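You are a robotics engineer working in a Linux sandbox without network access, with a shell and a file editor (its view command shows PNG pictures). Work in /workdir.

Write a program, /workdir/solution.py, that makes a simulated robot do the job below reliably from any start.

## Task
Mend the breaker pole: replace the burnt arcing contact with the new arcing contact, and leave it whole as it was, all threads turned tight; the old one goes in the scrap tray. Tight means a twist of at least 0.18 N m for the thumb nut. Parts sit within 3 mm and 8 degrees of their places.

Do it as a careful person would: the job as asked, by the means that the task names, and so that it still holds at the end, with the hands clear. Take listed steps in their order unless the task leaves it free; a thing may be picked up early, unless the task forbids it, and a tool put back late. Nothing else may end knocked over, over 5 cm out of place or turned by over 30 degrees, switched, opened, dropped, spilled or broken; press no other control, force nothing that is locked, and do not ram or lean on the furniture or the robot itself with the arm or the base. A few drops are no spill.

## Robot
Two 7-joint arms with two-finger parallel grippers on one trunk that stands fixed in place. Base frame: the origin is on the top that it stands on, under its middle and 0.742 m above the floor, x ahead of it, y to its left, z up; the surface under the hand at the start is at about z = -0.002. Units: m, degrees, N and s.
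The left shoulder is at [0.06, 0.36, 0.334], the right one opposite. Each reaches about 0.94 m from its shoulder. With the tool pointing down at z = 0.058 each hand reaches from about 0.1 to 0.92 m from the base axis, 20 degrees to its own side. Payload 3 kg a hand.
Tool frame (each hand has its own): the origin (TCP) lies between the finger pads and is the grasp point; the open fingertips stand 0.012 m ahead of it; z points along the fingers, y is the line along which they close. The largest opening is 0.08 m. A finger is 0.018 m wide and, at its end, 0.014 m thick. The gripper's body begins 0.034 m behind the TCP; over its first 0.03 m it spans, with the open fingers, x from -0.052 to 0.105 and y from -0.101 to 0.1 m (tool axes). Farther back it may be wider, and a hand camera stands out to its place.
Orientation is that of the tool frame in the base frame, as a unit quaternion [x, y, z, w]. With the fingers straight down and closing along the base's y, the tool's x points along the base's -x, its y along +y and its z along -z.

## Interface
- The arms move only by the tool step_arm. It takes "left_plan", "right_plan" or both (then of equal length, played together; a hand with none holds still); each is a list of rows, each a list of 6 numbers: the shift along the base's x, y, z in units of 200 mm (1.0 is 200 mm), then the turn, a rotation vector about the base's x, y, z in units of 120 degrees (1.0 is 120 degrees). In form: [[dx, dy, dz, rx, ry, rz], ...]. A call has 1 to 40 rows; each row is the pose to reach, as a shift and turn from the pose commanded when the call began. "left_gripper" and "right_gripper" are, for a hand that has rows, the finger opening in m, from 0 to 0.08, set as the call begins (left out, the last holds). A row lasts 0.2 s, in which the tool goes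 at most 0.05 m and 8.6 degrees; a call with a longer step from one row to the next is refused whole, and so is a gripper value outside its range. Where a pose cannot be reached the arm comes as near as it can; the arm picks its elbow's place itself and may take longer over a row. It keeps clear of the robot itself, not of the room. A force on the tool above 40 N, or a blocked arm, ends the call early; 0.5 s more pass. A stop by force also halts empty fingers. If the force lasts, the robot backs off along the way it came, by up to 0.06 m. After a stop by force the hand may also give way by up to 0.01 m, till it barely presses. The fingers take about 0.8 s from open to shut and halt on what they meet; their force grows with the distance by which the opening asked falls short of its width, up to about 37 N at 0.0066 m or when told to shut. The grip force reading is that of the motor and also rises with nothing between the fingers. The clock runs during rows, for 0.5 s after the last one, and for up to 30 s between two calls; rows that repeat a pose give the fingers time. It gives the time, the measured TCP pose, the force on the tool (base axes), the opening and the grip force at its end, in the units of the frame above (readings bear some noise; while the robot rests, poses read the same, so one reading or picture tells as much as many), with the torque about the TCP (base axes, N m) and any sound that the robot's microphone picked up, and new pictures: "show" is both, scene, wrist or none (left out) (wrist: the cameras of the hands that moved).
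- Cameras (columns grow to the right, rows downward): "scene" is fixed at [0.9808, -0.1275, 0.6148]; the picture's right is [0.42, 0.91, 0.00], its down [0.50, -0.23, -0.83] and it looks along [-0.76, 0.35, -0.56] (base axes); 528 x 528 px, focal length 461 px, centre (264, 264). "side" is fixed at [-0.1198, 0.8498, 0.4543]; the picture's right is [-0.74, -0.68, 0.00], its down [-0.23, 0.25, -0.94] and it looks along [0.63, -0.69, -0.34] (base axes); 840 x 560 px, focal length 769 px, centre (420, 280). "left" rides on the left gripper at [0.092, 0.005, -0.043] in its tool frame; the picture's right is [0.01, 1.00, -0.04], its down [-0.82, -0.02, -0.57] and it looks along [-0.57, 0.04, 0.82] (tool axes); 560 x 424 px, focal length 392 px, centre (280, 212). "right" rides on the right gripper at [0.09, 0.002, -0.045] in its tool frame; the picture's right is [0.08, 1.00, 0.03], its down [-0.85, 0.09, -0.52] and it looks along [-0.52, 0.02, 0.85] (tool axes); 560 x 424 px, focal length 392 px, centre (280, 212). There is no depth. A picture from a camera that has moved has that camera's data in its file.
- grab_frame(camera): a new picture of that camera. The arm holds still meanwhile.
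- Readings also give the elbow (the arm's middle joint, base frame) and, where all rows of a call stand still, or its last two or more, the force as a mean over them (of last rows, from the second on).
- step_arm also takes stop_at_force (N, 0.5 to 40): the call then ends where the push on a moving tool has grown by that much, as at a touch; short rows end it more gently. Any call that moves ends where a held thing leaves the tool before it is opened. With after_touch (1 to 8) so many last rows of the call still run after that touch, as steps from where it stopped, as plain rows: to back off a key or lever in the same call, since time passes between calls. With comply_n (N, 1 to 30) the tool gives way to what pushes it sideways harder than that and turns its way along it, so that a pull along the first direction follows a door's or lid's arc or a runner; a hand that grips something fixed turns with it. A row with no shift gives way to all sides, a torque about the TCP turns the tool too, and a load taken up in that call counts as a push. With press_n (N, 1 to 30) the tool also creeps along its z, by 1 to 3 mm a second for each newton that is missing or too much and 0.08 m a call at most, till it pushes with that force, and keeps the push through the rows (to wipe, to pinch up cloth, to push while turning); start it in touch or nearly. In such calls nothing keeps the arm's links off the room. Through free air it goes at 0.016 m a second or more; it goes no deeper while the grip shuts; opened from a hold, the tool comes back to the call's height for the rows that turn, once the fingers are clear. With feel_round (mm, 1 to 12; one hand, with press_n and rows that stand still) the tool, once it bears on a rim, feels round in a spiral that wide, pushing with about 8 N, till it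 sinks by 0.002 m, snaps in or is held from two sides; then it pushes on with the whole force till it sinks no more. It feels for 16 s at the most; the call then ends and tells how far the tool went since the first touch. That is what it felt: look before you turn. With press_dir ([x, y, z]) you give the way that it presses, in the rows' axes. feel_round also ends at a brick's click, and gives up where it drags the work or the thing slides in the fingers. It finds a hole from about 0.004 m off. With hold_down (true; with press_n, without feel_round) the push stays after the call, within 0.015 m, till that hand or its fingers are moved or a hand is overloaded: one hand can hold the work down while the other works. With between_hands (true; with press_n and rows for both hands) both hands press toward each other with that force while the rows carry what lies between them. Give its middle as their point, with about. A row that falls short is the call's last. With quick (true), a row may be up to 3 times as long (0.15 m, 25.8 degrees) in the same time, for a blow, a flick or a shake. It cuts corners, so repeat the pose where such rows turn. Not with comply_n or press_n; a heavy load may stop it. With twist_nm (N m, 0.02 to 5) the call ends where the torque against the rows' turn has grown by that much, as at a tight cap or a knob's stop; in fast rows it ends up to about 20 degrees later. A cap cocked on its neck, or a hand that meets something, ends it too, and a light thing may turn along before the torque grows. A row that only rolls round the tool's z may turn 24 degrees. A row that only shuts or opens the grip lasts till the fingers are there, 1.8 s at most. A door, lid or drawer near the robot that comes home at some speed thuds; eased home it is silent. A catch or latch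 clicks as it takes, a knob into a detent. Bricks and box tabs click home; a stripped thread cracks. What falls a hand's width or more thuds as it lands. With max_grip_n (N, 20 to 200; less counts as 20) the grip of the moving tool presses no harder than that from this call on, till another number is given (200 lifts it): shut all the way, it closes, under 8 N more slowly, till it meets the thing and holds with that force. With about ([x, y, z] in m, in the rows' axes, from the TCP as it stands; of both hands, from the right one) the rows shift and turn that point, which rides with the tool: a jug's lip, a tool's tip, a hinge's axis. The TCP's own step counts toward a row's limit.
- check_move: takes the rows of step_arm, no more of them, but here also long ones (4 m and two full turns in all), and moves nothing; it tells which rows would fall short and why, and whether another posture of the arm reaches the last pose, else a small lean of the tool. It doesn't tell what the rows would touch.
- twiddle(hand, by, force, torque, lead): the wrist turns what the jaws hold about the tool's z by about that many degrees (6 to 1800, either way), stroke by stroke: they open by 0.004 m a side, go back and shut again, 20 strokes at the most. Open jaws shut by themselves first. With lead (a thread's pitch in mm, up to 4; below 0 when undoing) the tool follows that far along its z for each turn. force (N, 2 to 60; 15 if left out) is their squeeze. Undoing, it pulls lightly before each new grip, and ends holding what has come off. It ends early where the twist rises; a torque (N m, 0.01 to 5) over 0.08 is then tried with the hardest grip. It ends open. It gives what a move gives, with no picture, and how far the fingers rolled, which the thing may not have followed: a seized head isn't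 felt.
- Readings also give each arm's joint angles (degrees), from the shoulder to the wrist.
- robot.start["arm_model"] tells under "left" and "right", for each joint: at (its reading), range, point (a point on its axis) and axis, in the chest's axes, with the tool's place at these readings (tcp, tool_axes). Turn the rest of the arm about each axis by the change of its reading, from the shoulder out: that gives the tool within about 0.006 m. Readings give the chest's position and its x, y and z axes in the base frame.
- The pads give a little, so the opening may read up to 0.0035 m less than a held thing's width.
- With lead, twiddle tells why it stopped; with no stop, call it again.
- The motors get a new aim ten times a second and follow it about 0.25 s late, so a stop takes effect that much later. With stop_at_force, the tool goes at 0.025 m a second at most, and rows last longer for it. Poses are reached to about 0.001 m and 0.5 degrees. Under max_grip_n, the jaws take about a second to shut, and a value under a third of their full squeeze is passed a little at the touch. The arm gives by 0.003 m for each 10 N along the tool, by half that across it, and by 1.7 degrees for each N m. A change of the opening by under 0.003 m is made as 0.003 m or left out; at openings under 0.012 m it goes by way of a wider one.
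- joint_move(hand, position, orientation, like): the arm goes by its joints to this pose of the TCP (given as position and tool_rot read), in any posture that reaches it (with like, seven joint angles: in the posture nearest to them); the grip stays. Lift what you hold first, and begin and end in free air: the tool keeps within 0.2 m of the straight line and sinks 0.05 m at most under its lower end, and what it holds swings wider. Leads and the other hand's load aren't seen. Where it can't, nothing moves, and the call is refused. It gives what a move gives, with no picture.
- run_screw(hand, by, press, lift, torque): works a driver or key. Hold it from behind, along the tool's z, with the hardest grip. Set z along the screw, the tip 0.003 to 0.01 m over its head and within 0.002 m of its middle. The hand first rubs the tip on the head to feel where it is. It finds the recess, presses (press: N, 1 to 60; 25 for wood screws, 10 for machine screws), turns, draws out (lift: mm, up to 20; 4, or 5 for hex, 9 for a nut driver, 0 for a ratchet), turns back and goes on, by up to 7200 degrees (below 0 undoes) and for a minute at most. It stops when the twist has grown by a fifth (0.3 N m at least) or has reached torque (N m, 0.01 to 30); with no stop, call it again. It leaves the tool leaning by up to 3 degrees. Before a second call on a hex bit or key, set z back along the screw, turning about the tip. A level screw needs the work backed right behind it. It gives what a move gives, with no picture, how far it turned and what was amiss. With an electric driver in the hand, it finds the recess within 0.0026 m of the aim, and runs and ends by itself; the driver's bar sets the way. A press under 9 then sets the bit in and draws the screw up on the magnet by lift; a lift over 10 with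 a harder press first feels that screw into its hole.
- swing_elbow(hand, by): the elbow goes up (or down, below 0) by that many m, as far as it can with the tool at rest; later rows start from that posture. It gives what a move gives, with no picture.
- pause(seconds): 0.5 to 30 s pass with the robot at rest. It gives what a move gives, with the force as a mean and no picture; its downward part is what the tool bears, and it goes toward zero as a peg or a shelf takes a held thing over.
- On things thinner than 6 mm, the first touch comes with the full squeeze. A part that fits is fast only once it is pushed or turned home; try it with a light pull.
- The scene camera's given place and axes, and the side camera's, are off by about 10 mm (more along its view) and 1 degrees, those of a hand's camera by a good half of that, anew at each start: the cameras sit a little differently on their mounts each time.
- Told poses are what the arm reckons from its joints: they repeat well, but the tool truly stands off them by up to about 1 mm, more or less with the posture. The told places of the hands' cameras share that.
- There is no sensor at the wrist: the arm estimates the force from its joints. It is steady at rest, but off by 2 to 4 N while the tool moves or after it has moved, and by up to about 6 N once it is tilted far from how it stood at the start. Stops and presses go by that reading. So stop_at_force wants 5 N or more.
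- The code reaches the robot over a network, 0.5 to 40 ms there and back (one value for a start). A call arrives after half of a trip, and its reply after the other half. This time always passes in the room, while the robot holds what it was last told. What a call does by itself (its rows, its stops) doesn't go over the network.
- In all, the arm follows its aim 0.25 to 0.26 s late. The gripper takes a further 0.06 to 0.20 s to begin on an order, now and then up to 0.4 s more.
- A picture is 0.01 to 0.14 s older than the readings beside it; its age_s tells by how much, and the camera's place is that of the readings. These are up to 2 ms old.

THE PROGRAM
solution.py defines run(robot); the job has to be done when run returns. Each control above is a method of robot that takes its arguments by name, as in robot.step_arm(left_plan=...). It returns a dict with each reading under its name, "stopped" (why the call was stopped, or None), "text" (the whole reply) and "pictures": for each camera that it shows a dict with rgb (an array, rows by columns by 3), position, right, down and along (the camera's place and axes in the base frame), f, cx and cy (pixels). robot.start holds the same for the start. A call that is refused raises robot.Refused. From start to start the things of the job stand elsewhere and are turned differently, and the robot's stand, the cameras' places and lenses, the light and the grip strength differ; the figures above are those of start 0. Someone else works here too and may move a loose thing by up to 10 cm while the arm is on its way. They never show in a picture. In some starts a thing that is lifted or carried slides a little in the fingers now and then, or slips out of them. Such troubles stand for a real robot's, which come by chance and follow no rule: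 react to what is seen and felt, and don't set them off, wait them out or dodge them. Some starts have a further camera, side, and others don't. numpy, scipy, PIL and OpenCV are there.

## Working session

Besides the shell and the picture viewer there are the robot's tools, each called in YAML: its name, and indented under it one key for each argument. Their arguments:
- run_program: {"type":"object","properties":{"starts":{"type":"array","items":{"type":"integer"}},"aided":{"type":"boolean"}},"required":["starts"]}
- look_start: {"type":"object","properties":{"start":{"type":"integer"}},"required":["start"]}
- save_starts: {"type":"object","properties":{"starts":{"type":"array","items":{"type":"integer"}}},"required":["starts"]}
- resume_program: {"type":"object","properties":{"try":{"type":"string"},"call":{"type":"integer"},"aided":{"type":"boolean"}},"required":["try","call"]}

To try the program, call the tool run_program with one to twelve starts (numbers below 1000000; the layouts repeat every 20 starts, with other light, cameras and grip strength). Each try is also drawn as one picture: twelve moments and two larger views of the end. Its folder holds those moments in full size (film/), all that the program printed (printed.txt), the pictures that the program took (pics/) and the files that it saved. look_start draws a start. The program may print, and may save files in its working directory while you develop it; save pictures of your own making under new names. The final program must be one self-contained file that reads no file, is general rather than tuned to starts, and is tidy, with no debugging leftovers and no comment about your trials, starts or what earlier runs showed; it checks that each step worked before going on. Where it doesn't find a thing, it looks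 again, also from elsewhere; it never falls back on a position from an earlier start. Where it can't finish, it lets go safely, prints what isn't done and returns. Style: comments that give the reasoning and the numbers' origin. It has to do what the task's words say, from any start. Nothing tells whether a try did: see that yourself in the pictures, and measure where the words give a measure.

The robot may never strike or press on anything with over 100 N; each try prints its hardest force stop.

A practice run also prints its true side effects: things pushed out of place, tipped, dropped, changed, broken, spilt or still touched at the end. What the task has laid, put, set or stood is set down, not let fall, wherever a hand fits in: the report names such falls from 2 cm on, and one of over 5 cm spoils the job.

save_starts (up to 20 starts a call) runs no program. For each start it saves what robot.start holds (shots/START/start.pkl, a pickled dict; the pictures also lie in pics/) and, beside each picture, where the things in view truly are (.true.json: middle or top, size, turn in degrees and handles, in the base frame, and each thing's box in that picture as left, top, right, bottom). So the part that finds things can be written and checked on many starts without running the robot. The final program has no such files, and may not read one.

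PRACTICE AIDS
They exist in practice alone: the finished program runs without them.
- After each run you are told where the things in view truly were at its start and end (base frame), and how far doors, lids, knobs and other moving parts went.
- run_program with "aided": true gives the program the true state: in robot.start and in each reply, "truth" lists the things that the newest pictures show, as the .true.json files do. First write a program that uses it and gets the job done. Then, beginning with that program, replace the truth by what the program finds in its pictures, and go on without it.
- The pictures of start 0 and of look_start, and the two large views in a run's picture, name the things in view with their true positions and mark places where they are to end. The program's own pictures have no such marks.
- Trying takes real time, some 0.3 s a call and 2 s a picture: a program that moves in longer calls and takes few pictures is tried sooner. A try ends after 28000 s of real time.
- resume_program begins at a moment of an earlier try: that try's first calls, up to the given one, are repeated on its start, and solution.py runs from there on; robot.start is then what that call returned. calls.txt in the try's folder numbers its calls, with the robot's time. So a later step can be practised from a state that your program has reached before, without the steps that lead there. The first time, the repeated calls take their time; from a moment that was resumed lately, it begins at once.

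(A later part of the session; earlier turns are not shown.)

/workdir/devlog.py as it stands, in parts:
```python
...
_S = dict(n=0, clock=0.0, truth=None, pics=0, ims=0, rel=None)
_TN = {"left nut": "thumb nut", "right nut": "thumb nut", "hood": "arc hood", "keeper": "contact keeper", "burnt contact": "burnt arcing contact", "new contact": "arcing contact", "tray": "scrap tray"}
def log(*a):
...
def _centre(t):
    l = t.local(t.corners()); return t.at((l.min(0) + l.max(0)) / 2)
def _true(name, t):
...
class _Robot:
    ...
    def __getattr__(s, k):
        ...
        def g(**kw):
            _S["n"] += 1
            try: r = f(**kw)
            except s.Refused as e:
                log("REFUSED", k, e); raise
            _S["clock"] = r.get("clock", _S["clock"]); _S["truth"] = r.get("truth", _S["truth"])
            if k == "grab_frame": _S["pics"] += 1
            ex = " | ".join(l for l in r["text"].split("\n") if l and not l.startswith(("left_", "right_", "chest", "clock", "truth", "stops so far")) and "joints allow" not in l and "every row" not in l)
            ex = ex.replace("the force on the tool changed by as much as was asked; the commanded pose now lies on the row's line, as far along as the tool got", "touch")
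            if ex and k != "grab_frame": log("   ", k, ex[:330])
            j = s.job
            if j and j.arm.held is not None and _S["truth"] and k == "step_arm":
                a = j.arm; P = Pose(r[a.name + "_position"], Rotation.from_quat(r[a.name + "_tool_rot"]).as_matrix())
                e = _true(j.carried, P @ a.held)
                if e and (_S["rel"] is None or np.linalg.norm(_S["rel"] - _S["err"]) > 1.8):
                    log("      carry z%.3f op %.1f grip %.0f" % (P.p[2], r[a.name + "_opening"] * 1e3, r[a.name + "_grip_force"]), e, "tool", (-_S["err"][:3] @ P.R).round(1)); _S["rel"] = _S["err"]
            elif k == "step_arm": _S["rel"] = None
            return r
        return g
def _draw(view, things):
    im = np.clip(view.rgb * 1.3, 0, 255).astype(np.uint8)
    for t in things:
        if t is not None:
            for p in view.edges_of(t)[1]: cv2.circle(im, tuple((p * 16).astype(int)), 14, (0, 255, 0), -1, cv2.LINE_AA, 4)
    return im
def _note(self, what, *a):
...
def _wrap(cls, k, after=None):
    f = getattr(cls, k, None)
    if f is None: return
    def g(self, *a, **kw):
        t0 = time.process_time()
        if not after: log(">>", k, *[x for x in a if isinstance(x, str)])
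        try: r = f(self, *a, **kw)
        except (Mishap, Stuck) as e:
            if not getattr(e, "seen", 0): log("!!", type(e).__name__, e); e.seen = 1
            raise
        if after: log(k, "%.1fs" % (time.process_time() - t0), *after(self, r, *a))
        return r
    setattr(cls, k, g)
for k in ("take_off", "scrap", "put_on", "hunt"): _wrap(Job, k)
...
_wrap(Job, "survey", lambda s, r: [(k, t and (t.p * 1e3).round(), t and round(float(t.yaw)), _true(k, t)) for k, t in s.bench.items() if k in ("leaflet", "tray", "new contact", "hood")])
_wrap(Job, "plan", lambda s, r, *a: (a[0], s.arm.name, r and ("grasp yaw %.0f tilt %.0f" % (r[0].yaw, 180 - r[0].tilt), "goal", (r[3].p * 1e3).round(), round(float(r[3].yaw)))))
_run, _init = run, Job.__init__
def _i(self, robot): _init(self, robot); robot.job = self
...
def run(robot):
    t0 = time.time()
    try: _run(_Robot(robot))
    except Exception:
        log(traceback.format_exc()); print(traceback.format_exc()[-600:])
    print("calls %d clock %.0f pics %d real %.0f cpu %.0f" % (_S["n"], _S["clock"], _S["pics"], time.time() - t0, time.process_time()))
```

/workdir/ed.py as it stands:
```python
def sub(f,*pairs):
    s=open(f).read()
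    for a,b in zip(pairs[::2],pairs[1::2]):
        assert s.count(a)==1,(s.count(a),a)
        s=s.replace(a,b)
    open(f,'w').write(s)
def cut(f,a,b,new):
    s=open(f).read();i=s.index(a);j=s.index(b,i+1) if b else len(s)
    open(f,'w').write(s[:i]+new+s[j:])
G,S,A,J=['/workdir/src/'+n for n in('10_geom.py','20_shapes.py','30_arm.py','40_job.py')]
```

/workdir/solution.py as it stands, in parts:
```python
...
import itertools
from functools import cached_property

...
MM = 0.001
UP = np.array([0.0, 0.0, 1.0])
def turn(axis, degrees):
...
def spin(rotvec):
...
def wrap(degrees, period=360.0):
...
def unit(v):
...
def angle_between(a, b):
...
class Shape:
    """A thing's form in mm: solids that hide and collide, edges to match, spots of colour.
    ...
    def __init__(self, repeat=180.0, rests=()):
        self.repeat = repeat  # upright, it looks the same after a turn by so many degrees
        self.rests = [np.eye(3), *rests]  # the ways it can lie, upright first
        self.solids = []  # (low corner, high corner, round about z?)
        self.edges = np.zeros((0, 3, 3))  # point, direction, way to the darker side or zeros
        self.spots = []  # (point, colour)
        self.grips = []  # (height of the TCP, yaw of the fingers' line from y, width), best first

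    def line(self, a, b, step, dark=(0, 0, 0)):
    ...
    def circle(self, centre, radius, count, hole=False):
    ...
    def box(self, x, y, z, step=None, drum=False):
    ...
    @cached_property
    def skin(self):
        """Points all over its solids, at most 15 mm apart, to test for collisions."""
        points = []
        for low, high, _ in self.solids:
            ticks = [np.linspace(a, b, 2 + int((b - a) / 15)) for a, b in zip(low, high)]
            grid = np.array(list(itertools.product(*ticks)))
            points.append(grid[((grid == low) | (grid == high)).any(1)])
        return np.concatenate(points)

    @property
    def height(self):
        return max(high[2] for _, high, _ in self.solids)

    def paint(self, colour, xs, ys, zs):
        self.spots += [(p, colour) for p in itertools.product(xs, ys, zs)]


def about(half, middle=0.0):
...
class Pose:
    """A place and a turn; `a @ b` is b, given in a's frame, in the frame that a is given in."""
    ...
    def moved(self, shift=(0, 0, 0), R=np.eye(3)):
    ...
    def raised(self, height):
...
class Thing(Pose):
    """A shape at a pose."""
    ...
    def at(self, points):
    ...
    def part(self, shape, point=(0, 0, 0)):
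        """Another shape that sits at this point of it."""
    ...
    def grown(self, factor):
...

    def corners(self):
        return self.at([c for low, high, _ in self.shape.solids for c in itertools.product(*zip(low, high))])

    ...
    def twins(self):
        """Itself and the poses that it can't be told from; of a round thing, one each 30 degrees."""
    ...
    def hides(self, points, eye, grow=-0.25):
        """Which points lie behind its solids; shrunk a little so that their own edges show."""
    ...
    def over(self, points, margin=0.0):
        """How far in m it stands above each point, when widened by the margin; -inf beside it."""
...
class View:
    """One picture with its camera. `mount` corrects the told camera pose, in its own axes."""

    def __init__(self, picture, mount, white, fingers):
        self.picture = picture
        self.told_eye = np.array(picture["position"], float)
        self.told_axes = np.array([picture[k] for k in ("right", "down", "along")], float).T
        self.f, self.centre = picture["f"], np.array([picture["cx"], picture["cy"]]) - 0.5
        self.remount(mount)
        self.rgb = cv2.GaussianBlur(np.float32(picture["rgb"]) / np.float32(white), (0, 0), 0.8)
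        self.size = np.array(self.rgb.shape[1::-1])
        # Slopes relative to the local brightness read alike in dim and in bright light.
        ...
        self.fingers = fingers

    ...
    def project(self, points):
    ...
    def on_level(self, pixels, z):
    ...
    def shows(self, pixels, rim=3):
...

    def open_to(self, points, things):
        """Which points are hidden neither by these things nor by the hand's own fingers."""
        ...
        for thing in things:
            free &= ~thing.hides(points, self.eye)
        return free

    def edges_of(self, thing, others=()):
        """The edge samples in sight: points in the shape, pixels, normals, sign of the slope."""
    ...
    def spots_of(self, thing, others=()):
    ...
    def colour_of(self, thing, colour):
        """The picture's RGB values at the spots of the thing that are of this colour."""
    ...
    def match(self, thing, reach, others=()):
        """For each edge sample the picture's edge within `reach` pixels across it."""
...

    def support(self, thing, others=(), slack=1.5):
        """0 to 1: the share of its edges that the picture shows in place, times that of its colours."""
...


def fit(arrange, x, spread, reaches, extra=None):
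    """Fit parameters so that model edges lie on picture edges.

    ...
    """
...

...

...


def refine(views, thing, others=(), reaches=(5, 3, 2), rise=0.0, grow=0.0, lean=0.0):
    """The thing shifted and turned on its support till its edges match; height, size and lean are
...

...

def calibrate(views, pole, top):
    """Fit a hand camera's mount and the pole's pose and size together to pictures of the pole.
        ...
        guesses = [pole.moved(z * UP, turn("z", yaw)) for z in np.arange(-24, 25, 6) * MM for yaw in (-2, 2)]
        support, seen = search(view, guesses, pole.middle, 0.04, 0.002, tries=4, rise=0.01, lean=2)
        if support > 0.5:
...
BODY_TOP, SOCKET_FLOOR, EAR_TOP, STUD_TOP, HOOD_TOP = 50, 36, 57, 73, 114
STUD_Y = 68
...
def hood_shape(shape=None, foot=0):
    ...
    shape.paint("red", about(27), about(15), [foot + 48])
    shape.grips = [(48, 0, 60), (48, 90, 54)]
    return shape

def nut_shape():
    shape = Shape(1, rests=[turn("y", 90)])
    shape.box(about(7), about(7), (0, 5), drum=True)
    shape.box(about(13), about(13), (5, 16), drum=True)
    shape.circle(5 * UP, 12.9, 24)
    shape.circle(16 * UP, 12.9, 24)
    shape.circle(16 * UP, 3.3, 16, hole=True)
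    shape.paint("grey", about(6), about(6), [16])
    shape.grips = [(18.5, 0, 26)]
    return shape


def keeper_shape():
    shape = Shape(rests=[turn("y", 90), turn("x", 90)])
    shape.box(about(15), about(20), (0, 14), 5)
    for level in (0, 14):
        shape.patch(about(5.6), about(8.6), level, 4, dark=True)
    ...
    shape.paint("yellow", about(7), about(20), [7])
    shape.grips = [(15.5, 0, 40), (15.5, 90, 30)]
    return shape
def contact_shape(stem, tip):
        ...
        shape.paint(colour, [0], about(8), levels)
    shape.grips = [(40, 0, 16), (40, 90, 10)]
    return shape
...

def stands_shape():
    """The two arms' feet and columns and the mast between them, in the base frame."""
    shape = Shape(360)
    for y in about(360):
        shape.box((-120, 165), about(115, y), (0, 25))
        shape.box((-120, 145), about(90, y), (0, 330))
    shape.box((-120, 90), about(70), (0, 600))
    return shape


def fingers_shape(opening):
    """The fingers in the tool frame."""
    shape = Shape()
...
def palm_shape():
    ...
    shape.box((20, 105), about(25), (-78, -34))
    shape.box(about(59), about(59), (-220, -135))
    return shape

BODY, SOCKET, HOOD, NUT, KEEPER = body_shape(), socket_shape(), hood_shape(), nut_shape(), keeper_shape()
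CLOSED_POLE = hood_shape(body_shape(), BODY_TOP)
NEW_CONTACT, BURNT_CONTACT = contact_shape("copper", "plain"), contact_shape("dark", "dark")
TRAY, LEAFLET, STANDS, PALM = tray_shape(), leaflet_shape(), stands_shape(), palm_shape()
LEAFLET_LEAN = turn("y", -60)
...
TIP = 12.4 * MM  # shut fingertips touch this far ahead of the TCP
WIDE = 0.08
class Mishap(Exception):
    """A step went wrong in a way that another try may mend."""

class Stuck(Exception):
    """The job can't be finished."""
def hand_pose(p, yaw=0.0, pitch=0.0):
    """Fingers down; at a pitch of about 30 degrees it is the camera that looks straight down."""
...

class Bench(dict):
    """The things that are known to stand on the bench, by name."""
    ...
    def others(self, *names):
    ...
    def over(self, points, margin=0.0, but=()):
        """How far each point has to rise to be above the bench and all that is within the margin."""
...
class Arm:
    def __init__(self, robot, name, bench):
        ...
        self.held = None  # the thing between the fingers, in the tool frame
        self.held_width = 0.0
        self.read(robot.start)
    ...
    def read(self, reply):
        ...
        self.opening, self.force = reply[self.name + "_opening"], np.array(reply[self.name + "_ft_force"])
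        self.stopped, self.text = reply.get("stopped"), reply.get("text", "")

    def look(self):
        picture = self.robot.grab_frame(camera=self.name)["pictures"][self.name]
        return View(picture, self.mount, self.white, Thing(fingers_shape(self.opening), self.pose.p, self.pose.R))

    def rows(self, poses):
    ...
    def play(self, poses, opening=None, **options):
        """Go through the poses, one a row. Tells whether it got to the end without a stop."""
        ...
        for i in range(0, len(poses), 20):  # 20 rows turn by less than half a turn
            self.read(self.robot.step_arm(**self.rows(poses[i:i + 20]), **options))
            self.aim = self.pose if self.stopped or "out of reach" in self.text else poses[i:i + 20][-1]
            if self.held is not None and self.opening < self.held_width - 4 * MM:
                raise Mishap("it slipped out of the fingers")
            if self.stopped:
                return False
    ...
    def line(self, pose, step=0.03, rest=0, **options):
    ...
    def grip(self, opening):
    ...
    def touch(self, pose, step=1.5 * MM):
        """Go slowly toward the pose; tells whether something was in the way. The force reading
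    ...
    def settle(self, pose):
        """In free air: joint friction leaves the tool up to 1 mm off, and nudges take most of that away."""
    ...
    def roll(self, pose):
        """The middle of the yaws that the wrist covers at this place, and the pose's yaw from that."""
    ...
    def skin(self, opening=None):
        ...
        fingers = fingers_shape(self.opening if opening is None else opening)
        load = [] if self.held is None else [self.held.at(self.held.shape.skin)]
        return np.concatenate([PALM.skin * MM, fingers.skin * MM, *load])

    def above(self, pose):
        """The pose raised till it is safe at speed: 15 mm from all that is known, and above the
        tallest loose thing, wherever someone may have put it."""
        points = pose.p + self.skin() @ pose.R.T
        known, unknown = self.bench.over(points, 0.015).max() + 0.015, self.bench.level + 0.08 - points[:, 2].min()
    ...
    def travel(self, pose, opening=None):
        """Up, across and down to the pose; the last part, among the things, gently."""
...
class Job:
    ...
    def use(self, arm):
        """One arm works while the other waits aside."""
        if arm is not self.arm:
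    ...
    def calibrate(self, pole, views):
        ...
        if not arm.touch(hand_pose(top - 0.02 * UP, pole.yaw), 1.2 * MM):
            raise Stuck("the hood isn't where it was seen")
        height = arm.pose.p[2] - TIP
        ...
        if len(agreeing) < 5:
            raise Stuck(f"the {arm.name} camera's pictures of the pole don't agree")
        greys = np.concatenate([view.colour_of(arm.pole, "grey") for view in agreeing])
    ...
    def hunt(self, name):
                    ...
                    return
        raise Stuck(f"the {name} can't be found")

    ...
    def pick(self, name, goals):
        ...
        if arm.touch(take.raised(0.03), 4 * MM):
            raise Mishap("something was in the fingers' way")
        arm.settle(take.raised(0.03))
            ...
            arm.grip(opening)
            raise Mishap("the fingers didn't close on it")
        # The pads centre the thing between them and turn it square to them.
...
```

```bash
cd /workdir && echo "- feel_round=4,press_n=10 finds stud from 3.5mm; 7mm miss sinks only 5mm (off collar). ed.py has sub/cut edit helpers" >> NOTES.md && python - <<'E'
from ed import *
cut(G,"def refine(","def calibrate(",'''def refine(views, thing, others=(), reaches=(5, 3, 2), slide=0.01, rise=0.0, grow=0.0, lean=0.0):
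    """The thing shifted and turned on its support till its edges match. Place, height, size and
    lean are free as far as `slide` and `rise` (m), `grow` (share) and `lean` (degrees) allow."""
    def placed(x):
        return thing.moved(x[:3], spin(np.radians(x[3:6]))).grown(1 + x[6])

    spread = np.maximum([slide, slide, rise, lean, lean, 10, grow], 1e-7)
    return placed(fit(lambda x: [(view, placed(x), others) for view in views], np.zeros(7), spread, reaches))


def disc(radius, step):
    grid = np.mgrid[-radius:radius + step / 2:step, -radius:radius + step / 2:step, 0:1].reshape(3, -1).T
    return grid[np.linalg.norm(grid, axis=1) <= radius]


def search(view, guesses, shifts, step, others=(), tries=8, **freedom):
    """Try each guess at each of the shifts, which lie `step` apart, and refine the likeliest few.

    Gives a list of (support, thing).
    """
    middles = guesses[0].middle + shifts
    inside = view.shows(view.project(middles))
    middles, shifts = middles[inside], shifts[inside]
    if not len(shifts):
        return []
    # Edges are widened by half a grid step, so that no pose between two grid points is missed.
    width = 2 * max(1, round(0.5 * step * view.f / np.linalg.norm(middles - view.eye, axis=1).mean())) + 1
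    maps = [cv2.blur(cv2.dilate(m, np.ones((width, width))), (3, 3)) for m in view.strokes]
    maps, names = np.stack(maps + list(view.colours.values())), list(view.colours)
    # Which edges face the camera changes slowly, so it is worked out once for each 9 cm cell.
    cells = np.unique((shifts[:, :2] / 0.09).round(), axis=0, return_inverse=True)[1].ravel()
    ranked = []
    for cell, guess in itertools.product(range(cells.max() + 1), guesses):
        some = shifts[cells == cell]
        there = guess.moved(some.mean(0))
        local, _, normals, _ = view.edges_of(there)
        spots, colours = view.spots_of(there)
        if len(local) < 0.15 * len(guess.shape.edges) or not colours:
            continue
        thin = slice(None, None, 1 + len(local) // 70)
        layers = (np.arctan2(normals[thin, 1], normals[thin, 0]) * 8 / np.pi).round().astype(int) % 8
        pixels = view.project(np.concatenate([there.at(local[thin]), spots]) + (some - some.mean(0))[:, None])
        u, v = np.clip(pixels.round(), 0, view.size - 1).astype(int).transpose(2, 0, 1)
        hits = maps[np.r_[layers, [8 + names.index(c) for c in colours]], v, u] * view.shows(pixels)
        score = hits[:, :len(layers)].mean(1) * hits[:, len(layers):].mean(1)
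        ranked.append((score.max(), guess.moved(some[score.argmax()])))
    ranked.sort(key=lambda entry: -entry[0])
    reaches = (width / 2 + 3, width / 4 + 2, 2.5, 2)
    found = [refine([view], thing, others, reaches, **freedom) for score, thing in ranked[:tries] if score > 0.1]
    return [(view.support(thing, others), thing) for thing in found]


def best(*sightings):
    return max(itertools.chain(*sightings), key=lambda sighting: sighting[0], default=(0.0, None))


def laid(shape, R, scale):
    """A thing that is turned so, with its middle over the origin and its lowest point at z = 0."""
    thing = Thing(shape, (0, 0, 0), R, scale)
    return thing.moved(-np.r_[thing.middle[:2], thing.skin[:, 2].min()])


def lying(shape, scale, rests):
    """Guesses of a shape that lies in these ways, at each 15 degrees of yaw that look different."""
    return [laid(shape, turn("z", yaw) @ rest, scale)
            for rest in rests for yaw in np.arange(0, shape.repeat if abs(rest[2, 2]) > 0.99 else 360, 15)]


''')
sub(G,"search(view, guesses, pole.middle, 0.04, 0.002, tries=4, rise=0.01, lean=2)","best(search(view, guesses, disc(0.04, 0.002), 0.002, tries=4, rise=0.01, lean=2))")
cut(G,"    def corners","    @property\n    def middle",'''    @property
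    def skin(self):
        return self.at(self.shape.skin)

''')
sub(G,'''        for low, high, _ in self.solids:
            ticks = [np.linspace(a, b, 2 + int((b - a) / 15)) for a, b in zip(low, high)]
            grid = np.array(list(itertools.product(*ticks)))
            points.append(grid[((grid == low) | (grid == high)).any(1)])
''','''        for low, high, drum in self.solids:
            ticks = [np.linspace(a, b, 2 + drum + int((b - a) / 15)) for a, b in zip(low, high)]
            grid = np.array(list(itertools.product(*ticks)))
            grid = grid[((grid == low) | (grid == high)).any(1)]
            if drum:
                axis = (low + high)[:2] / 2
                grid[:, :2] = axis + unit(grid[:, :2] - axis) * (high - low)[0] / 2
            points.append(grid)
''',"# (height of the TCP, yaw of the fingers' line from y, width), best first","# (point on its z axis, the TCP's height over it, yaw of the jaws, width)")
cut(G,"    def support","def fit(",'''    def support(self, thing, others=(), least=0.35):
        """0 to 1: the share of its edges that the picture shows in place, times that of its colours.
        It is 0 unless at `least` that share of its near side is in sight."""
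        local, _, _, weight = self.match(thing, 1.5, others)
        points, colours = self.spots_of(thing, others)
        facing = (~thing.hides(thing.at(thing.shape.edges[:, 0]), self.eye)).sum()
        if len(local) <= least * facing:
            return 0.0
        spots = self.project(points).round().astype(int)
        return np.sqrt(weight).mean() * np.mean([self.colours[c][v, u] for c, (u, v) in zip(colours, spots)] or [0.8])

    def busy(self, points, reach):
        """Which of these points have a clear edge within `reach` pixels; the bare bench has none."""
        edges = cv2.dilate(cv2.blur(np.max(self.strokes, 0), (3, 3)), np.ones((2 * reach + 1,) * 2))
        pixels = self.project(points)
        u, v = np.clip(pixels.round(), 0, self.size - 1).astype(int).T
        return self.shows(pixels) & (edges[v, u] > 0.5)


''')
sub(G,'''    def open_to(self, points, things):''','''    def open_to(self, points, things, grow=-0.25):''',"free &= ~thing.hides(points, self.eye)","free &= ~thing.hides(points, self.eye, grow)")
cut(S,"def nut_shape","def keeper_shape",'''def nut_shape():
    # It can also rest on the rims of its collar and its head, on the head's side, and on its top.
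    shape = Shape(1, rests=[turn("y", degrees) for degrees in (40, 90, 180)])
    shape.box(about(7), about(7), (0, 5), drum=True)
    shape.box(about(13), about(13), (5, 16), drum=True)
    shape.circle(0 * UP, 7, 14)
    shape.circle(5 * UP, 12.9, 24)
    shape.circle(16 * UP, 12.9, 24)
    for level in (0, 16):
        shape.circle(level * UP, 3.3, 16, hole=True)
    shape.paint("grey", about(7), about(7), (5, 16))
    shape.grips = [(13, 5.5, 0, 26)]
    return shape


''')
sub(S,"[(48, 0, 60), (48, 90, 54)]","[(42, 6, 0, 60), (42, 6, 90, 54)]","[(15.5, 0, 40), (15.5, 90, 30)]","[(11, 4.5, 0, 40), (11, 4.5, 90, 30)]","[(40, 0, 16), (40, 90, 10)]","[(36, 3, 0, 16), (36, 3, 90, 10)]")
cut(S,"def stands_shape","def fingers_shape",'''def stands_shape():
    """The feet of the arms and of the mast, in the base frame; of the rest the arms keep clear themselves."""
    shape = Shape(360)
    for y in about(360):
        shape.box((-120, 165), about(115, y), (0, 10))
        shape.box((-120, 140), about(90, y), (0, 60))
    shape.box(about(65), about(65), (0, 60), drum=True)
    return shape


''')
sub(S,"    shape.box(about(59), about(59), (-220, -135))\n","    shape.box(about(55), about(55), (-160, -135), drum=True)\n    shape.box(about(125), about(125), (-200, -175), drum=True)  # the wrist's offset may point any way\n")
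sub(A,'''class Stuck(''','''class Slip(Mishap):
    """The thing in the hand has left the fingers."""


class Stuck(''','''            self.read(self.robot.step_arm(**self.rows(poses[i:i + 20]), **options))
''','''            try:
                self.read(self.robot.step_arm(**self.rows(poses[i:i + 20]), **options))
            except self.robot.Refused as refusal:
                raise Mishap(f"a move was refused: {refusal}") from refusal
''','''            if self.held is not None and self.opening < self.held_width - 4 * MM:
                raise Mishap("it slipped out of the fingers")''','''            if self.held is not None and ("left the tool" in self.stopped or self.opening < self.width - 4 * MM):
                raise Slip("it slipped out of the fingers")''','self.held_width = 0.0','self.width = 0.0  # the opening when it was taken','reply.get("stopped"), reply','reply.get("stopped") or "", reply',"[self.held.at(self.held.shape.skin)]","[self.held.skin]")
sub(A,'''    def look(self):''','''    @property
    def load(self):
        """A list of what it holds, in the base frame."""
        return [] if self.held is None else [self.pose @ self.held]

    def look(self):''')
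cut(A,"    def skin","    def above","")
sub(A,"points = pose.p + self.skin() @ pose.R.T","points = np.concatenate([hand_skin(pose, self.opening), *([(pose @ self.held).skin] if self.held else [])])")
sub(A,'''class Bench(dict):''','''def hand_skin(pose, opening):
    return pose.p + np.concatenate([PALM.skin, fingers_shape(round(opening, 3)).skin]) * MM @ pose.R.T


class Bench(dict):''',"Thing(fingers_shape(self.opening), self.pose.p, self.pose.R))","fingers)",'''        return View(picture''','''        fingers = Thing(fingers_shape(round(self.opening, 3)), self.pose.p, self.pose.R)
        return View(picture''')
sub(S,"def fingers_shape","@cache\ndef fingers_shape")
sub(G,"import cached_property","import cache, cached_property")
E
cat > src/40_job.py <<'E'


HOVER = 0.06  # from this far behind its grasp a thing is in the middle of the hand camera's picture
SEEN = 0.62  # support from which a close look counts as a sighting
THREAD = 6 * MM  # six turns of 1 mm
SWING = 25  # degrees each way that the hand can roll beside the hood, with 7 to spare
LEAD = 2 * SWING / 360 * MM  # a nut's travel in one stroke
PARTS = {  # shape, seat on the pole, yaw (that of the nuts puts the hand's camera outward), depth of the fit
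    "left nut": (NUT, (0, STUD_Y, EAR_TOP), -90, 16),
    "right nut": (NUT, (0, -STUD_Y, EAR_TOP), 90, 16),
    "hood": (HOOD, (0, 0, BODY_TOP), 0, 23),
    "keeper": (KEEPER, (0, 0, BODY_TOP), 0, 34),
    "burnt contact": (BURNT_CONTACT, (0, 0, SOCKET_FLOOR), 0, 14),
    "new contact": (NEW_CONTACT, (0, 0, SOCKET_FLOOR), 0, 14),
}


class Workplace:
    """The two arms and what they have found out about the bench."""

    def __init__(self, robot):
        self.robot = robot
        self.bench = Bench(stands=Thing(STANDS, (0, 0, 0), np.eye(3)))
        self.right, self.left = self.arms = [Arm(robot, name, self.bench) for name in ("right", "left")]
        self.arm = self.right

    def note(self, *what):
        pass

    def seat(self, name):
        shape, point, yaw, _ = PARTS[name]
        return self.bench["pole"].part(shape, point).moved(R=turn("z", yaw))

    def seated(self, name):
        """Whether it is in or on its seat, though perhaps not home."""
        thing = self.bench[name]
        return name in PARTS and np.linalg.norm((thing.p - self.seat(name).p) * (1, 1, 0.3)) < 4 * MM and thing.tilt < 8

    def rest(self, arm):
        arm.travel(hand_pose((0.38, 0.62 * arm.side, 0.42), -45 * arm.side))

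    def use(self, arm):
        """One arm works while the other waits aside."""
        if arm is not self.arm:
            self.rest(self.arm)
            self.arm = arm
            if arm.pole is not None:
                self.align_bench()

    def align_bench(self):
        """The arms disagree by up to 1 mm on where things are; go by the one at work."""
        shift = self.arm.pole.p - self.bench["pole"].p
        self.bench.update({name: thing.moved(shift) for name, thing in self.bench.items()})
        self.bench.level = self.arm.pole.p[2]

    def survey(self):
        for arm in self.arms:  # the hands may start just behind the leaflet, whose top is below 0.3 m
            arm.line(arm.aim.raised(0.40 - arm.aim.p[2]))
        self.rest(self.left)
        views = self.find_fixtures()
        self.calibrate(views)
        pole = self.right.pole
        self.bench["pole"], self.bench.level = pole, pole.p[2]
        views = [View(view.picture, self.right.mount, self.right.white, view.fingers) for view in views]
        if "leaflet" in self.bench:
            leaflet = self.bench["leaflet"].raised(pole.p[2])
            found = [search(view, [leaflet], disc(0.03, 0.004), 0.004, [pole], grow=0.1) for view in views]
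            self.bench["leaflet"] = best([(SEEN, leaflet)], *found)[1]
        for name, thing in (("tray", Thing(TRAY, pole.p, pole.R)), ("new contact", pole.part(NEW_CONTACT))):
            self.bench[name] = thing
            support, seen = best(*(self.scan(view, name, thing.shape.rests[:1], on_top=False) for view in views))
            self.bench[name] = seen or thing
            if support < SEEN:
                self.hunt(name)
        self.use(self.left)
        self.calibrate([])
        self.bench["pole"] = pole.part(BODY)
        self.bench.update({name: self.seat(name) for name in PARTS if name != "new contact"})
        self.align_bench()

    def find_fixtures(self):
        """Find the pole, and the leaflet that the hands must keep off, from a safe height."""
        poles = [laid(CLOSED_POLE, turn("z", yaw), scale)
                 for yaw in range(-24, 25, 6) for scale in (0.9, 0.97, 1.04, 1.11)]
        leaflets = [Thing(LEAFLET, (0, 0, 0), turn("z", yaw) @ LEAFLET_LEAN, scale)
                    for yaw in range(-40, 41, 4) for scale in (0.97, 1.04, 1.11)]
        views, found = [], {"pole": [], "leaflet": []}
        for x, y in itertools.product((0.36, 0.48), (-0.25, 0, 0.22)):
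            self.arm.travel(hand_pose((x, y, 0.40), pitch=25))
            view = self.arm.look()
            views.append(view)
            for name, guesses, radius, step in (("pole", poles, 0.22, 0.008), ("leaflet", leaflets, 0.36, 0.012)):
                found[name] += search(view, guesses, view.on_level(view.centre, 0) + disc(radius, step), step, grow=0.1)
            if len(views) >= 3 and all(best(sightings)[0] > 0.72 for sightings in found.values()):
                break
        self.bench.update({name: best(sightings)[1] for name, sightings in found.items() if best(sightings)[0] > 0.5})
        if "pole" not in self.bench:
            raise Stuck("the pole can't be found")
        return views

    def calibrate(self, views):
        arm, pole, views = self.arm, self.bench["pole"], list(views)
        top = pole.at((0, 0, HOOD_TOP))
        for x, y, z, yaw, pitch in ((-0.02, 0, 0.11, 0, 0), (0.05, 0, 0.06, 0, 25), (0, 0.02, 0.06, 85, 0),
                                    (0, 0, 0.07, 170, 0), (0, 0.02, 0.05, 45, 0), (0, 0, 0.05, 0, 0)):
            arm.travel(arm.above(hand_pose(top + (x, y * arm.side, z), pole.yaw - yaw * arm.side, pitch)))
            views.append(arm.look())
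        arm.grip(0)
        if not arm.touch(hand_pose(top - 0.02 * UP, pole.yaw), 1.2 * MM):
            raise Stuck("the hood isn't where it was seen")
        height = arm.pose.p[2] - TIP
        arm.line(arm.aim.raised(0.04))
        arm.mount, arm.pole, agreeing = calibrate(views, pole, height)
        if len(agreeing) < 5:
            raise Stuck(f"the {arm.name} camera's pictures of the pole don't agree")
        greys = np.concatenate([view.colour_of(arm.pole, "grey") for view in agreeing])
        arm.white = np.median(greys / greys.mean(1, keepdims=True), 0)

    def hiders(self, name):
        return self.bench.others(name) + self.arm.load

    def scan(self, view, name, rests, on_top=True, radius=0.4):
        """Search a picture for the thing, lying in these ways on the bench or on other things."""
        thing = self.bench[name]
        step = 0.006 if thing.shape in (TRAY, HOOD) else 0.003
        places = view.on_level(view.centre, 0) + disc(radius, step)
        places = places[self.bench.over(places) == self.bench.over(places, but=["leaflet"])]
        places[:, 2] = self.bench.over(places, but=[name])
        middles = places + 0.015 * UP
        keep = view.open_to(middles, self.hiders(name)) & (on_top | (places[:, 2] == self.bench.level))
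        if thing.shape is not TRAY:
            keep &= view.busy(middles, 20)
        return search(view, lying(thing.shape, thing.scale, rests), places[keep], step, self.hiders(name),
                      tries=6, grow=0.05 * (thing.shape is TRAY))

    def record(self, name, seen):
        self.bench[name] = min(seen.twins(), key=lambda twin: angle_between(twin.R, self.bench[name].R))

    def sight(self, name, view):
        """Whether the picture shows the thing about where it should be; its pose is corrected."""
        thing = self.bench[name]
        if self.seated(name):  # it can only be higher or lower
            guesses, shifts = [thing.raised(z * MM) for z in range(-6, 7, 2)], disc(0, 1)
            freedom = {"slide": 0.1 * MM, "rise": 2 * MM}
        else:
            guesses, shifts = [thing.moved(R=turn("z", yaw)) for yaw in (-10, 0, 10)], disc(0.012, 0.002)
            freedom = {"grow": 0.05 * (thing.shape is TRAY)}
        support, seen = best(search(view, guesses, shifts, 0.002, self.hiders(name), tries=3, **freedom))
        self.note(name, view, support, seen)
        if support >= SEEN:
            self.record(name, thing.moved(seen.p - thing.p) if thing.shape is NUT and thing.tilt < 8 else seen)
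        return support >= SEEN

    def pictures_of(self, point, distance, count):
        """Up to so many pictures of a point from different sides, by whichever arm gets there."""
        views = []
        for arm in [self.arm] if self.arm.held else sorted(self.arms, key=lambda arm: arm is not self.arm):
            middle = arm.roll(hand_pose(point))[0]
            for yaw in (-100, 0, 100, 50, -50) if count > 1 else (0, 50, -50, 100, -100):
                for pitch in (10, 30, -10, 50):
                    # The camera's line of sight, from its nominal mount in the tool frame.
                    pose = hand_pose(point, middle + yaw, pitch)
                    pose = pose.moved(-pose.R @ (np.array([0.091, 0, -0.044]) + distance * np.array([-0.5, 0, 0.87])))
                    pose = arm.above(pose)
                    if len(views) < count and arm.strain(pose) < 0.8:
                        self.use(arm)
                        if arm.reaches(pose):
                            arm.travel(pose, None if arm.held else WIDE)
                            views.append(arm.look())
                            break
            if len(views) >= min(count, 2):
                break
        return views

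    def inspect(self, name, point):
        """Look at a place from three sides; the thing is there if one pose explains two pictures."""
        views, shape = self.pictures_of(point, 0.22, 3), self.bench[name].shape
        hiders, found = self.hiders(name), []

        def rated(thing, doubt):
            return np.mean(sorted([0, 0, *(view.support(thing, hiders) for view in views)])[-2:]) - doubt, thing

        # A thing that fell may lean on another at any angle. That is rare, so it is tried last.
        leaning = [turn("y", tilt) @ turn("z", way) for tilt in (22, 45, 68, 120) for way in np.arange(0, shape.repeat, 45)]
        for rests, radius in ((shape.rests, 0.16), (leaning, 0.09)):
            for view in views:
                for _, thing in sorted(self.scan(view, name, rests, radius=radius), key=lambda s: -s[0])[:3]:
                    found.append(rated(refine(views, thing, hiders), 0))
                    if shape is not TRAY:
                        # One picture leaves the distance open: try others along the line of sight.
                        ray = unit(view.eye - thing.middle)
                        thing = best(rated(thing.moved(ray * d * MM), 0) for d in np.arange(-30, 45, 1.5))[1]
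                        found.append(rated(refine(views, thing, hiders, rise=0.005), 0.03))
                        found.append(rated(refine(views, thing, hiders, (7, 5, 3, 2), rise=0.005, lean=10), 0.07))
                if best(found)[0] > 0.8:
                    break
            if best(found)[0] > 0.72:
                break
        support, seen = best(found)
        for view in views:
            self.note(name, view, support, seen, "inspect")
        if support >= SEEN:
            self.record(name, seen)
        return support >= SEEN

    def hunt(self, name):
        """Find a thing that isn't where it was: first near there, then all over the bench."""
        last = self.bench[name].middle
        if self.inspect(name, last):
            return
        points = [np.array([x, y, 0]) for x in (0.22, 0.44) for y in (-0.4, -0.2, 0, 0.2, 0.4)]
        for point in sorted(points, key=lambda point: np.linalg.norm(point - last)):
            for view in self.pictures_of(point, 0.36, 1):
                support, seen = best(self.scan(view, name, self.bench[name].shape.rests))
                self.note(name, view, support, seen, "wide")
                if support > 0.45 and self.inspect(name, seen.middle):
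                    return
        raise Stuck(f"the {name} can't be found")


class Handling(Workplace):
    """Taking things up and setting them down."""

    def __init__(self, robot):
        super().__init__(robot)
        self.gap = 0.0  # how much wider than the thing in the hand the fingers have room to open
        self.shunned = []  # places where something was in the way

    def thing(self, name):
        return self.bench.get(name) or self.arm.load[0]

    def free_spots(self, name):
        """Rated places to put the thing, clear of the others, and as upright as one move can make it."""
        thing, spots = self.thing(name), []
        grid = np.mgrid[0.2:0.57:0.03, -0.42:0.43:0.03, 0:1].reshape(3, -1).T + self.bench.level * UP
        grid = np.array([p for p in grid if all(np.linalg.norm(p - q) > 0.08 for q in self.shunned)])
        owner = self.left if name == "left nut" else self.right  # the arm that will fetch it
        strains = np.array([owner.strain(hand_pose(p, owner.roll(hand_pose(p))[0])) for p in grid])
        axis = unit(np.cross(thing.R[:, 2], UP) + 1e-3 * thing.R[:, 1])
        # The wrist can tip a thing by 66 or 82 degrees; from up to 25 degrees it drops upright itself.
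        for tip in {min(thing.tilt, most) for most in (8, 66, 82)} - {8} | ({0} if thing.tilt > 8 else set()):
            R = turn("z", thing.yaw) if tip == thing.tilt else spin(axis * np.radians(tip)) @ thing.R
            for yaw in (0, -45, 45) if thing.tilt < 8 else range(0, 360, 45):
                there = laid(thing.shape, turn("z", yaw) @ R, thing.scale)
                points = (grid[:, None] + np.unique(there.skin.round(2) * (1, 1, 0), axis=0) + MM * UP).reshape(-1, 3)
                crowded = [(self.bench.over(points, margin, [name]) > 0).reshape(len(grid), -1).any(1)
                           for margin in (0.03, 0.05, 0.08)]
                costs = (200 * np.linalg.norm(grid - thing.p, axis=1) + 30 * crowded[1] + 15 * crowded[2]
                         + 60 * np.minimum(strains, 1.5) ** 2 + 10 * max(thing.tilt - tip - 15, 0))
                spots += [(cost, there.moved(p)) for cost, p in zip(costs[~crowded[0]], grid[~crowded[0]])]
        return spots

    def grasps(self, name):
        """Rated ways to take it: (cost, the thing as one of its twins, tool pose, width)."""
        thing = self.bench[name]
        for twin, (point, lift, yaw, width) in itertools.product(thing.twins(), thing.shape.grips):
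            jaws = twin.R @ turn("z", yaw)[:, 1]
            down = unit(jaws * jaws[2] - UP)
            # Pitched one way the hand's back meets the bench at 50 degrees, the other way its camera at 22.
            for pitch in (0, -19, 19, 47, -35) if abs(jaws[2]) < 0.7 else ():
                R = spin(jaws * np.radians(pitch)) @ np.c_[np.cross(jaws, down), jaws, down]
                take = Pose(twin.at(point * UP) + lift * thing.scale * MM * UP, R)
                tips = Thing(fingers_shape(round(width * MM, 3)), take.p, take.R).skin[:, 2].min()
                take = take.raised(np.clip(thing.skin[:, 2].min() + 1.5 * MM - tips, 0, 9 * MM))
                yield 3 * (180 - take.tilt) + yaw / 3, twin, take, width * thing.scale * MM

    def plan(self, name, goals):
        """The easiest way to get the thing to one of the rated goals: (take, put, width), or None.
        The arm that does it is made the one at work."""
        def fits(pose, opening):
            return self.bench.over(hand_skin(pose, opening), margin, [name]).max() < -0.3 * MM

        holding = self.arm.held is not None
        for margin, gap in ((0.008, 0.016), (0.002, 0.008)):
            if holding:
                takes = [(0, self.thing(name), self.arm.pose, self.arm.width)]
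            else:
                takes = [t for t in self.grasps(name) if fits(t[2], t[3] + gap) and fits(backed(t[2], HOVER), t[3] + gap)]
            options = []
            for (cost, twin, take, width), arm in itertools.product(takes, [self.arm] if holding else self.arms):
                grasp, strain = twin.inverse @ take, 0 if holding else arm.strain(take)
                for extra, goal in goals if strain < 1 else ():
                    put = goal @ grasp
                    if put.tilt > 130 and arm.strain(put) < 1:
                        extra += 100 * max(strain, arm.strain(put)) ** 2 + abs(wrap(put.yaw - take.yaw)) / 8
                        extra += 180 - put.tilt + 15 * (arm is not self.arm)
                        options.append((cost + extra, arm, twin, take, put, width))
            refused = []
            for _, arm, twin, take, put, width in sorted(options, key=lambda option: option[0])[:3000]:
                if refused.count((arm, take)) < (8 if holding else 2) and fits(put, width + gap):
                    self.use(arm)
                    if arm.reaches(put) if holding else arm.reaches(backed(take, HOVER), take, put):
                        if not holding:
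                            self.bench[name] = self.bench[name].moved(R=twin.R @ self.bench[name].R.T)
                        self.gap = gap
                        return take, put, width
                    refused.append((arm, take))
        return None

    def pick(self, name, take, width):
        arm, expected = self.arm, self.bench[name]
        arm.travel(backed(take, HOVER), width + self.gap)
        if not self.sight(name, arm.look()):
            raise Mishap("it isn't where it was")
        thing, seated = self.bench[name], self.seated(name)
        grasp = expected.inverse @ take
        take = thing @ grasp
        if arm.touch(take, 4 * MM) and arm.touch(take):  # a false alarm doesn't come twice
            arm.line(backed(arm.aim, 0.03))
            raise Mishap("something was in the fingers' way")
        arm.settle(take)
        if seated and thing.shape is NUT:
            offset = self.unscrew(name, take, width)
        else:
            offset = (take.p - arm.pose.p) @ take.R
            arm.grip(0)
        if abs(arm.opening - width) > 3.5 * MM:
            arm.grip(max(width, arm.opening) + self.gap)
            raise Mishap("the fingers didn't close on it")
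        # The pads centre the thing between them, so only the error along them stays.
        arm.held, arm.width = (take.inverse @ self.bench.pop(name)).moved(offset * (1, 0, 1)), arm.opening
        self.carried = name
        if seated:  # slowly out of its fit; the keeper's snap takes up to 25 N
            if not arm.line(arm.aim.raised((PARTS[name][3] + 6) * MM), 2 * MM):
                self.release(name, thing)
                raise Mishap("it didn't come off")

    def unscrew(self, name, take, width):
        """Turn the nut off in short strokes; gives how far it then sits from where it should in the hand."""
        arm, top = self.arm, take.raised(self.seat(name).p[2] + THREAD - self.bench[name].p[2])
        for stroke in range(70):
            here = take.raised(min(stroke * LEAD, top.p[2] - take.p[2]))
            arm.stroke(width + 0.009, here.moved(R=turn("z", -SWING)))
            before = arm.pose.p[2]
            # Each stroke also pulls up by 2 mm, about 5 N: the hand only follows once the nut is free.
            arm.stroke(0, here.moved(2 * MM * UP, turn("z", SWING)))
            if arm.pose.p[2] - before > 1.2 * MM:
                arm.line(arm.aim.raised(3 * MM), rest=2)
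                if arm.pose.p[2] - before > 3.8 * MM:
                    self.note("strokes", stroke)
                    return (before - top.p[2]) * UP
                arm.line(here.moved(R=turn("z", SWING)))
        arm.grip(width + 0.009)
        raise Mishap("the nut doesn't come off")

    def check_hold(self, view):
        """See whether the thing has slid or swung between the pads, and allow for it."""
        arm = self.arm

        def placed(x):
            return arm.pose @ Pose((x[0], 0, x[1]), turn("y", x[2])) @ arm.held

        def rated(x):
            return view.support(placed(x), least=0.08) - 0.01 * np.linalg.norm(x / spread), x

        spread = np.array([2 * MM, 2 * MM, 3])
        starts = np.mgrid[-6:7:1.5, -3:10:1.5, -20:21:5].reshape(3, -1).T * (MM, MM, 1)
        starts = [x for _, x in sorted(map(rated, starts), key=lambda entry: -entry[0])[:4]]
        fits = [fit(lambda x: [(view, placed(x), ())], x, spread, (6, 3, 2)) for x in (np.zeros(3), *starts)]
        support, x = best(map(rated, fits))
        self.note("held", view, support, placed(x), x, rated(fits[0])[0].round(2), fits[0])
        # One picture places it to about 1.5 mm; short of 2 mm the pose from the grasp is the better one.
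        if support > 0.5 and np.linalg.norm(placed(x).p - arm.load[0].p) > 2 * MM:
            arm.held = arm.pose.inverse @ placed(x)

    def release(self, name, thing):
        arm = self.arm
        self.bench[name], arm.held = thing, None
        arm.grip(arm.width + self.gap)
        arm.line(backed(arm.aim, HOVER), 0.015, rest=2)

    def is_bare(self, view, thing):
        """Whether the picture shows nothing where the thing is to stand."""
        points = thing.middle * (1, 1, 0) + self.bench.level * UP + disc(0.1, 0.003)
        points = points[(thing.over(points, 0.01) > 0) & view.open_to(points, self.hiders(None), grow=6)]
        self.note("bare", len(points), view.busy(points, 1).sum())
        return view.busy(points, 1).sum() < 15

    def lower(self, name, put):
        """Let the thing down till it bears, and let go."""
        arm = self.arm
        arm.touch(put.raised(0.015), 4 * MM)
        for _ in range(2):  # a false alarm doesn't come twice
            if arm.pose.p[2] - put.p[2] > 3 * MM:
                arm.touch(put.raised(-0.012))
        self.note("down", arm.pose.p - put.p)
        if arm.pose.p[2] - put.p[2] > 0.01:
            self.shunned.append(put.p * (1, 1, 0))
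            raise Mishap("it met something on the way down")
        thing = put @ arm.held
        self.release(name, thing)
        if thing.tilt > 8 or not self.sight(name, arm.look()):
            self.hunt(name)

    def set_aside(self, name):
        arm = self.arm
        for _ in range(4):
            way = self.plan(name, self.free_spots(name))
            if way is None:
                break
            goal = way[1] @ arm.held
            arm.travel(way[1].raised(0.08))
            view = arm.look()
            self.check_hold(view)
            if self.is_bare(view, goal):
                return self.lower(name, goal @ arm.held.inverse)
            self.shunned.append(goal.p)
        self.shunned.clear()
        raise Mishap("there is no free place for it")


class Job(Handling):
    """The repair itself. Each step tells whether it is done, and is tried again till it is."""

    def fetch(self, name, goals):
        """Take the thing so that it can go to a goal. Where it lies badly for that, it is first
        righted or moved into the open, and the answer is no."""
        direct = self.plan(name, goals)
        way = direct or self.plan(name, self.free_spots(name))
        if way is None:
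            raise Mishap("the hands can't get at it")
        self.pick(name, way[0], way[2])
        if not direct:
            self.set_aside(name)
        return bool(direct)

    def take_off(self, name):
        def aside():
            return self.bench.over(self.bench[name].skin * (1, 1, 0), 0.005, [name]).max() <= self.bench.level

        if not aside() and self.fetch(name, self.free_spots(name)):
            self.set_aside(name)
        return aside()

    def scrap(self, name):
        def spots():
            thing, tray = self.thing(name), self.bench["tray"]
            R = np.eye(3) if thing.tilt < 30 else turn("z", -thing.yaw) @ thing.R
            return [(np.hypot(x, y) / 2, laid(thing.shape, turn("z", tray.yaw + yaw) @ R, thing.scale).moved(tray.at((x, y, 4))))
                    for x, y, yaw in itertools.product((0, -12, 12), (0, -24, 24), range(0, 360, 45))]

        def in_tray():
            return (abs(self.bench["tray"].local(self.bench[name].middle)) < (40, 55, 38)).all()

        if not in_tray() and self.fetch(name, spots()):
            arm = self.arm
            for _ in range(3):
                tray, way = self.bench["tray"], self.plan(name, spots())
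                if way is None:
                    raise Mishap("the tray is out of this arm's reach")
                goal = way[1] @ arm.held
                arm.travel(way[1].raised(0.08))
                view = arm.look()
                self.check_hold(view)
                if not self.sight("tray", view):
                    self.hunt("tray")
                elif np.linalg.norm(self.bench["tray"].p - tray.p) < 6 * MM:
                    self.lower(name, goal @ arm.held.inverse)
                    break
            else:
                raise Mishap("the tray isn't seen twice in one place")
            if not self.sight("tray", self.arm.look()):
                self.hunt("tray")
        return in_tray()

    def put_on(self, name):
        if not self.fetch(name, [(0, self.seat(name))]):
            return False
        seat = self.seat(name)
        self.insert(name, seat.raised(THREAD) if seat.shape is NUT else seat)
        fast = self.screw(name) if seat.shape is NUT else self.press(name)
        self.release(name, seat)
        if not self.sight(name, self.arm.look()):
            self.hunt(name)
        self.note("home", self.bench[name].p - self.seat(name).p, fast)
        return fast and self.seated(name) and np.linalg.norm(self.bench[name].p - self.seat(name).p) < 2.5 * MM

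    def insert(self, name, goal):
        def is_in():
            return arm.pose.p[2] - put.p[2] < 3 * MM and np.linalg.norm(arm.pose.p - put.p) < 6 * MM

        arm = self.arm
        arm.travel((goal @ arm.held.inverse).raised(HOVER - 0.005))
        view = arm.look()
        self.check_hold(view)
        pole = refine([view], self.bench["pole"], self.hiders("pole"), slide=0.002)
        self.note("pole", pole.at(PARTS[name][1]) - self.seat(name).p, round(pole.yaw - self.bench["pole"].yaw, 2))
        put = goal @ arm.held.inverse
        entry = put.raised(self.seat(name).at(PARTS[name][3] * UP)[2] - goal.p[2] + 8 * MM)
        arm.touch(entry, 4 * MM)
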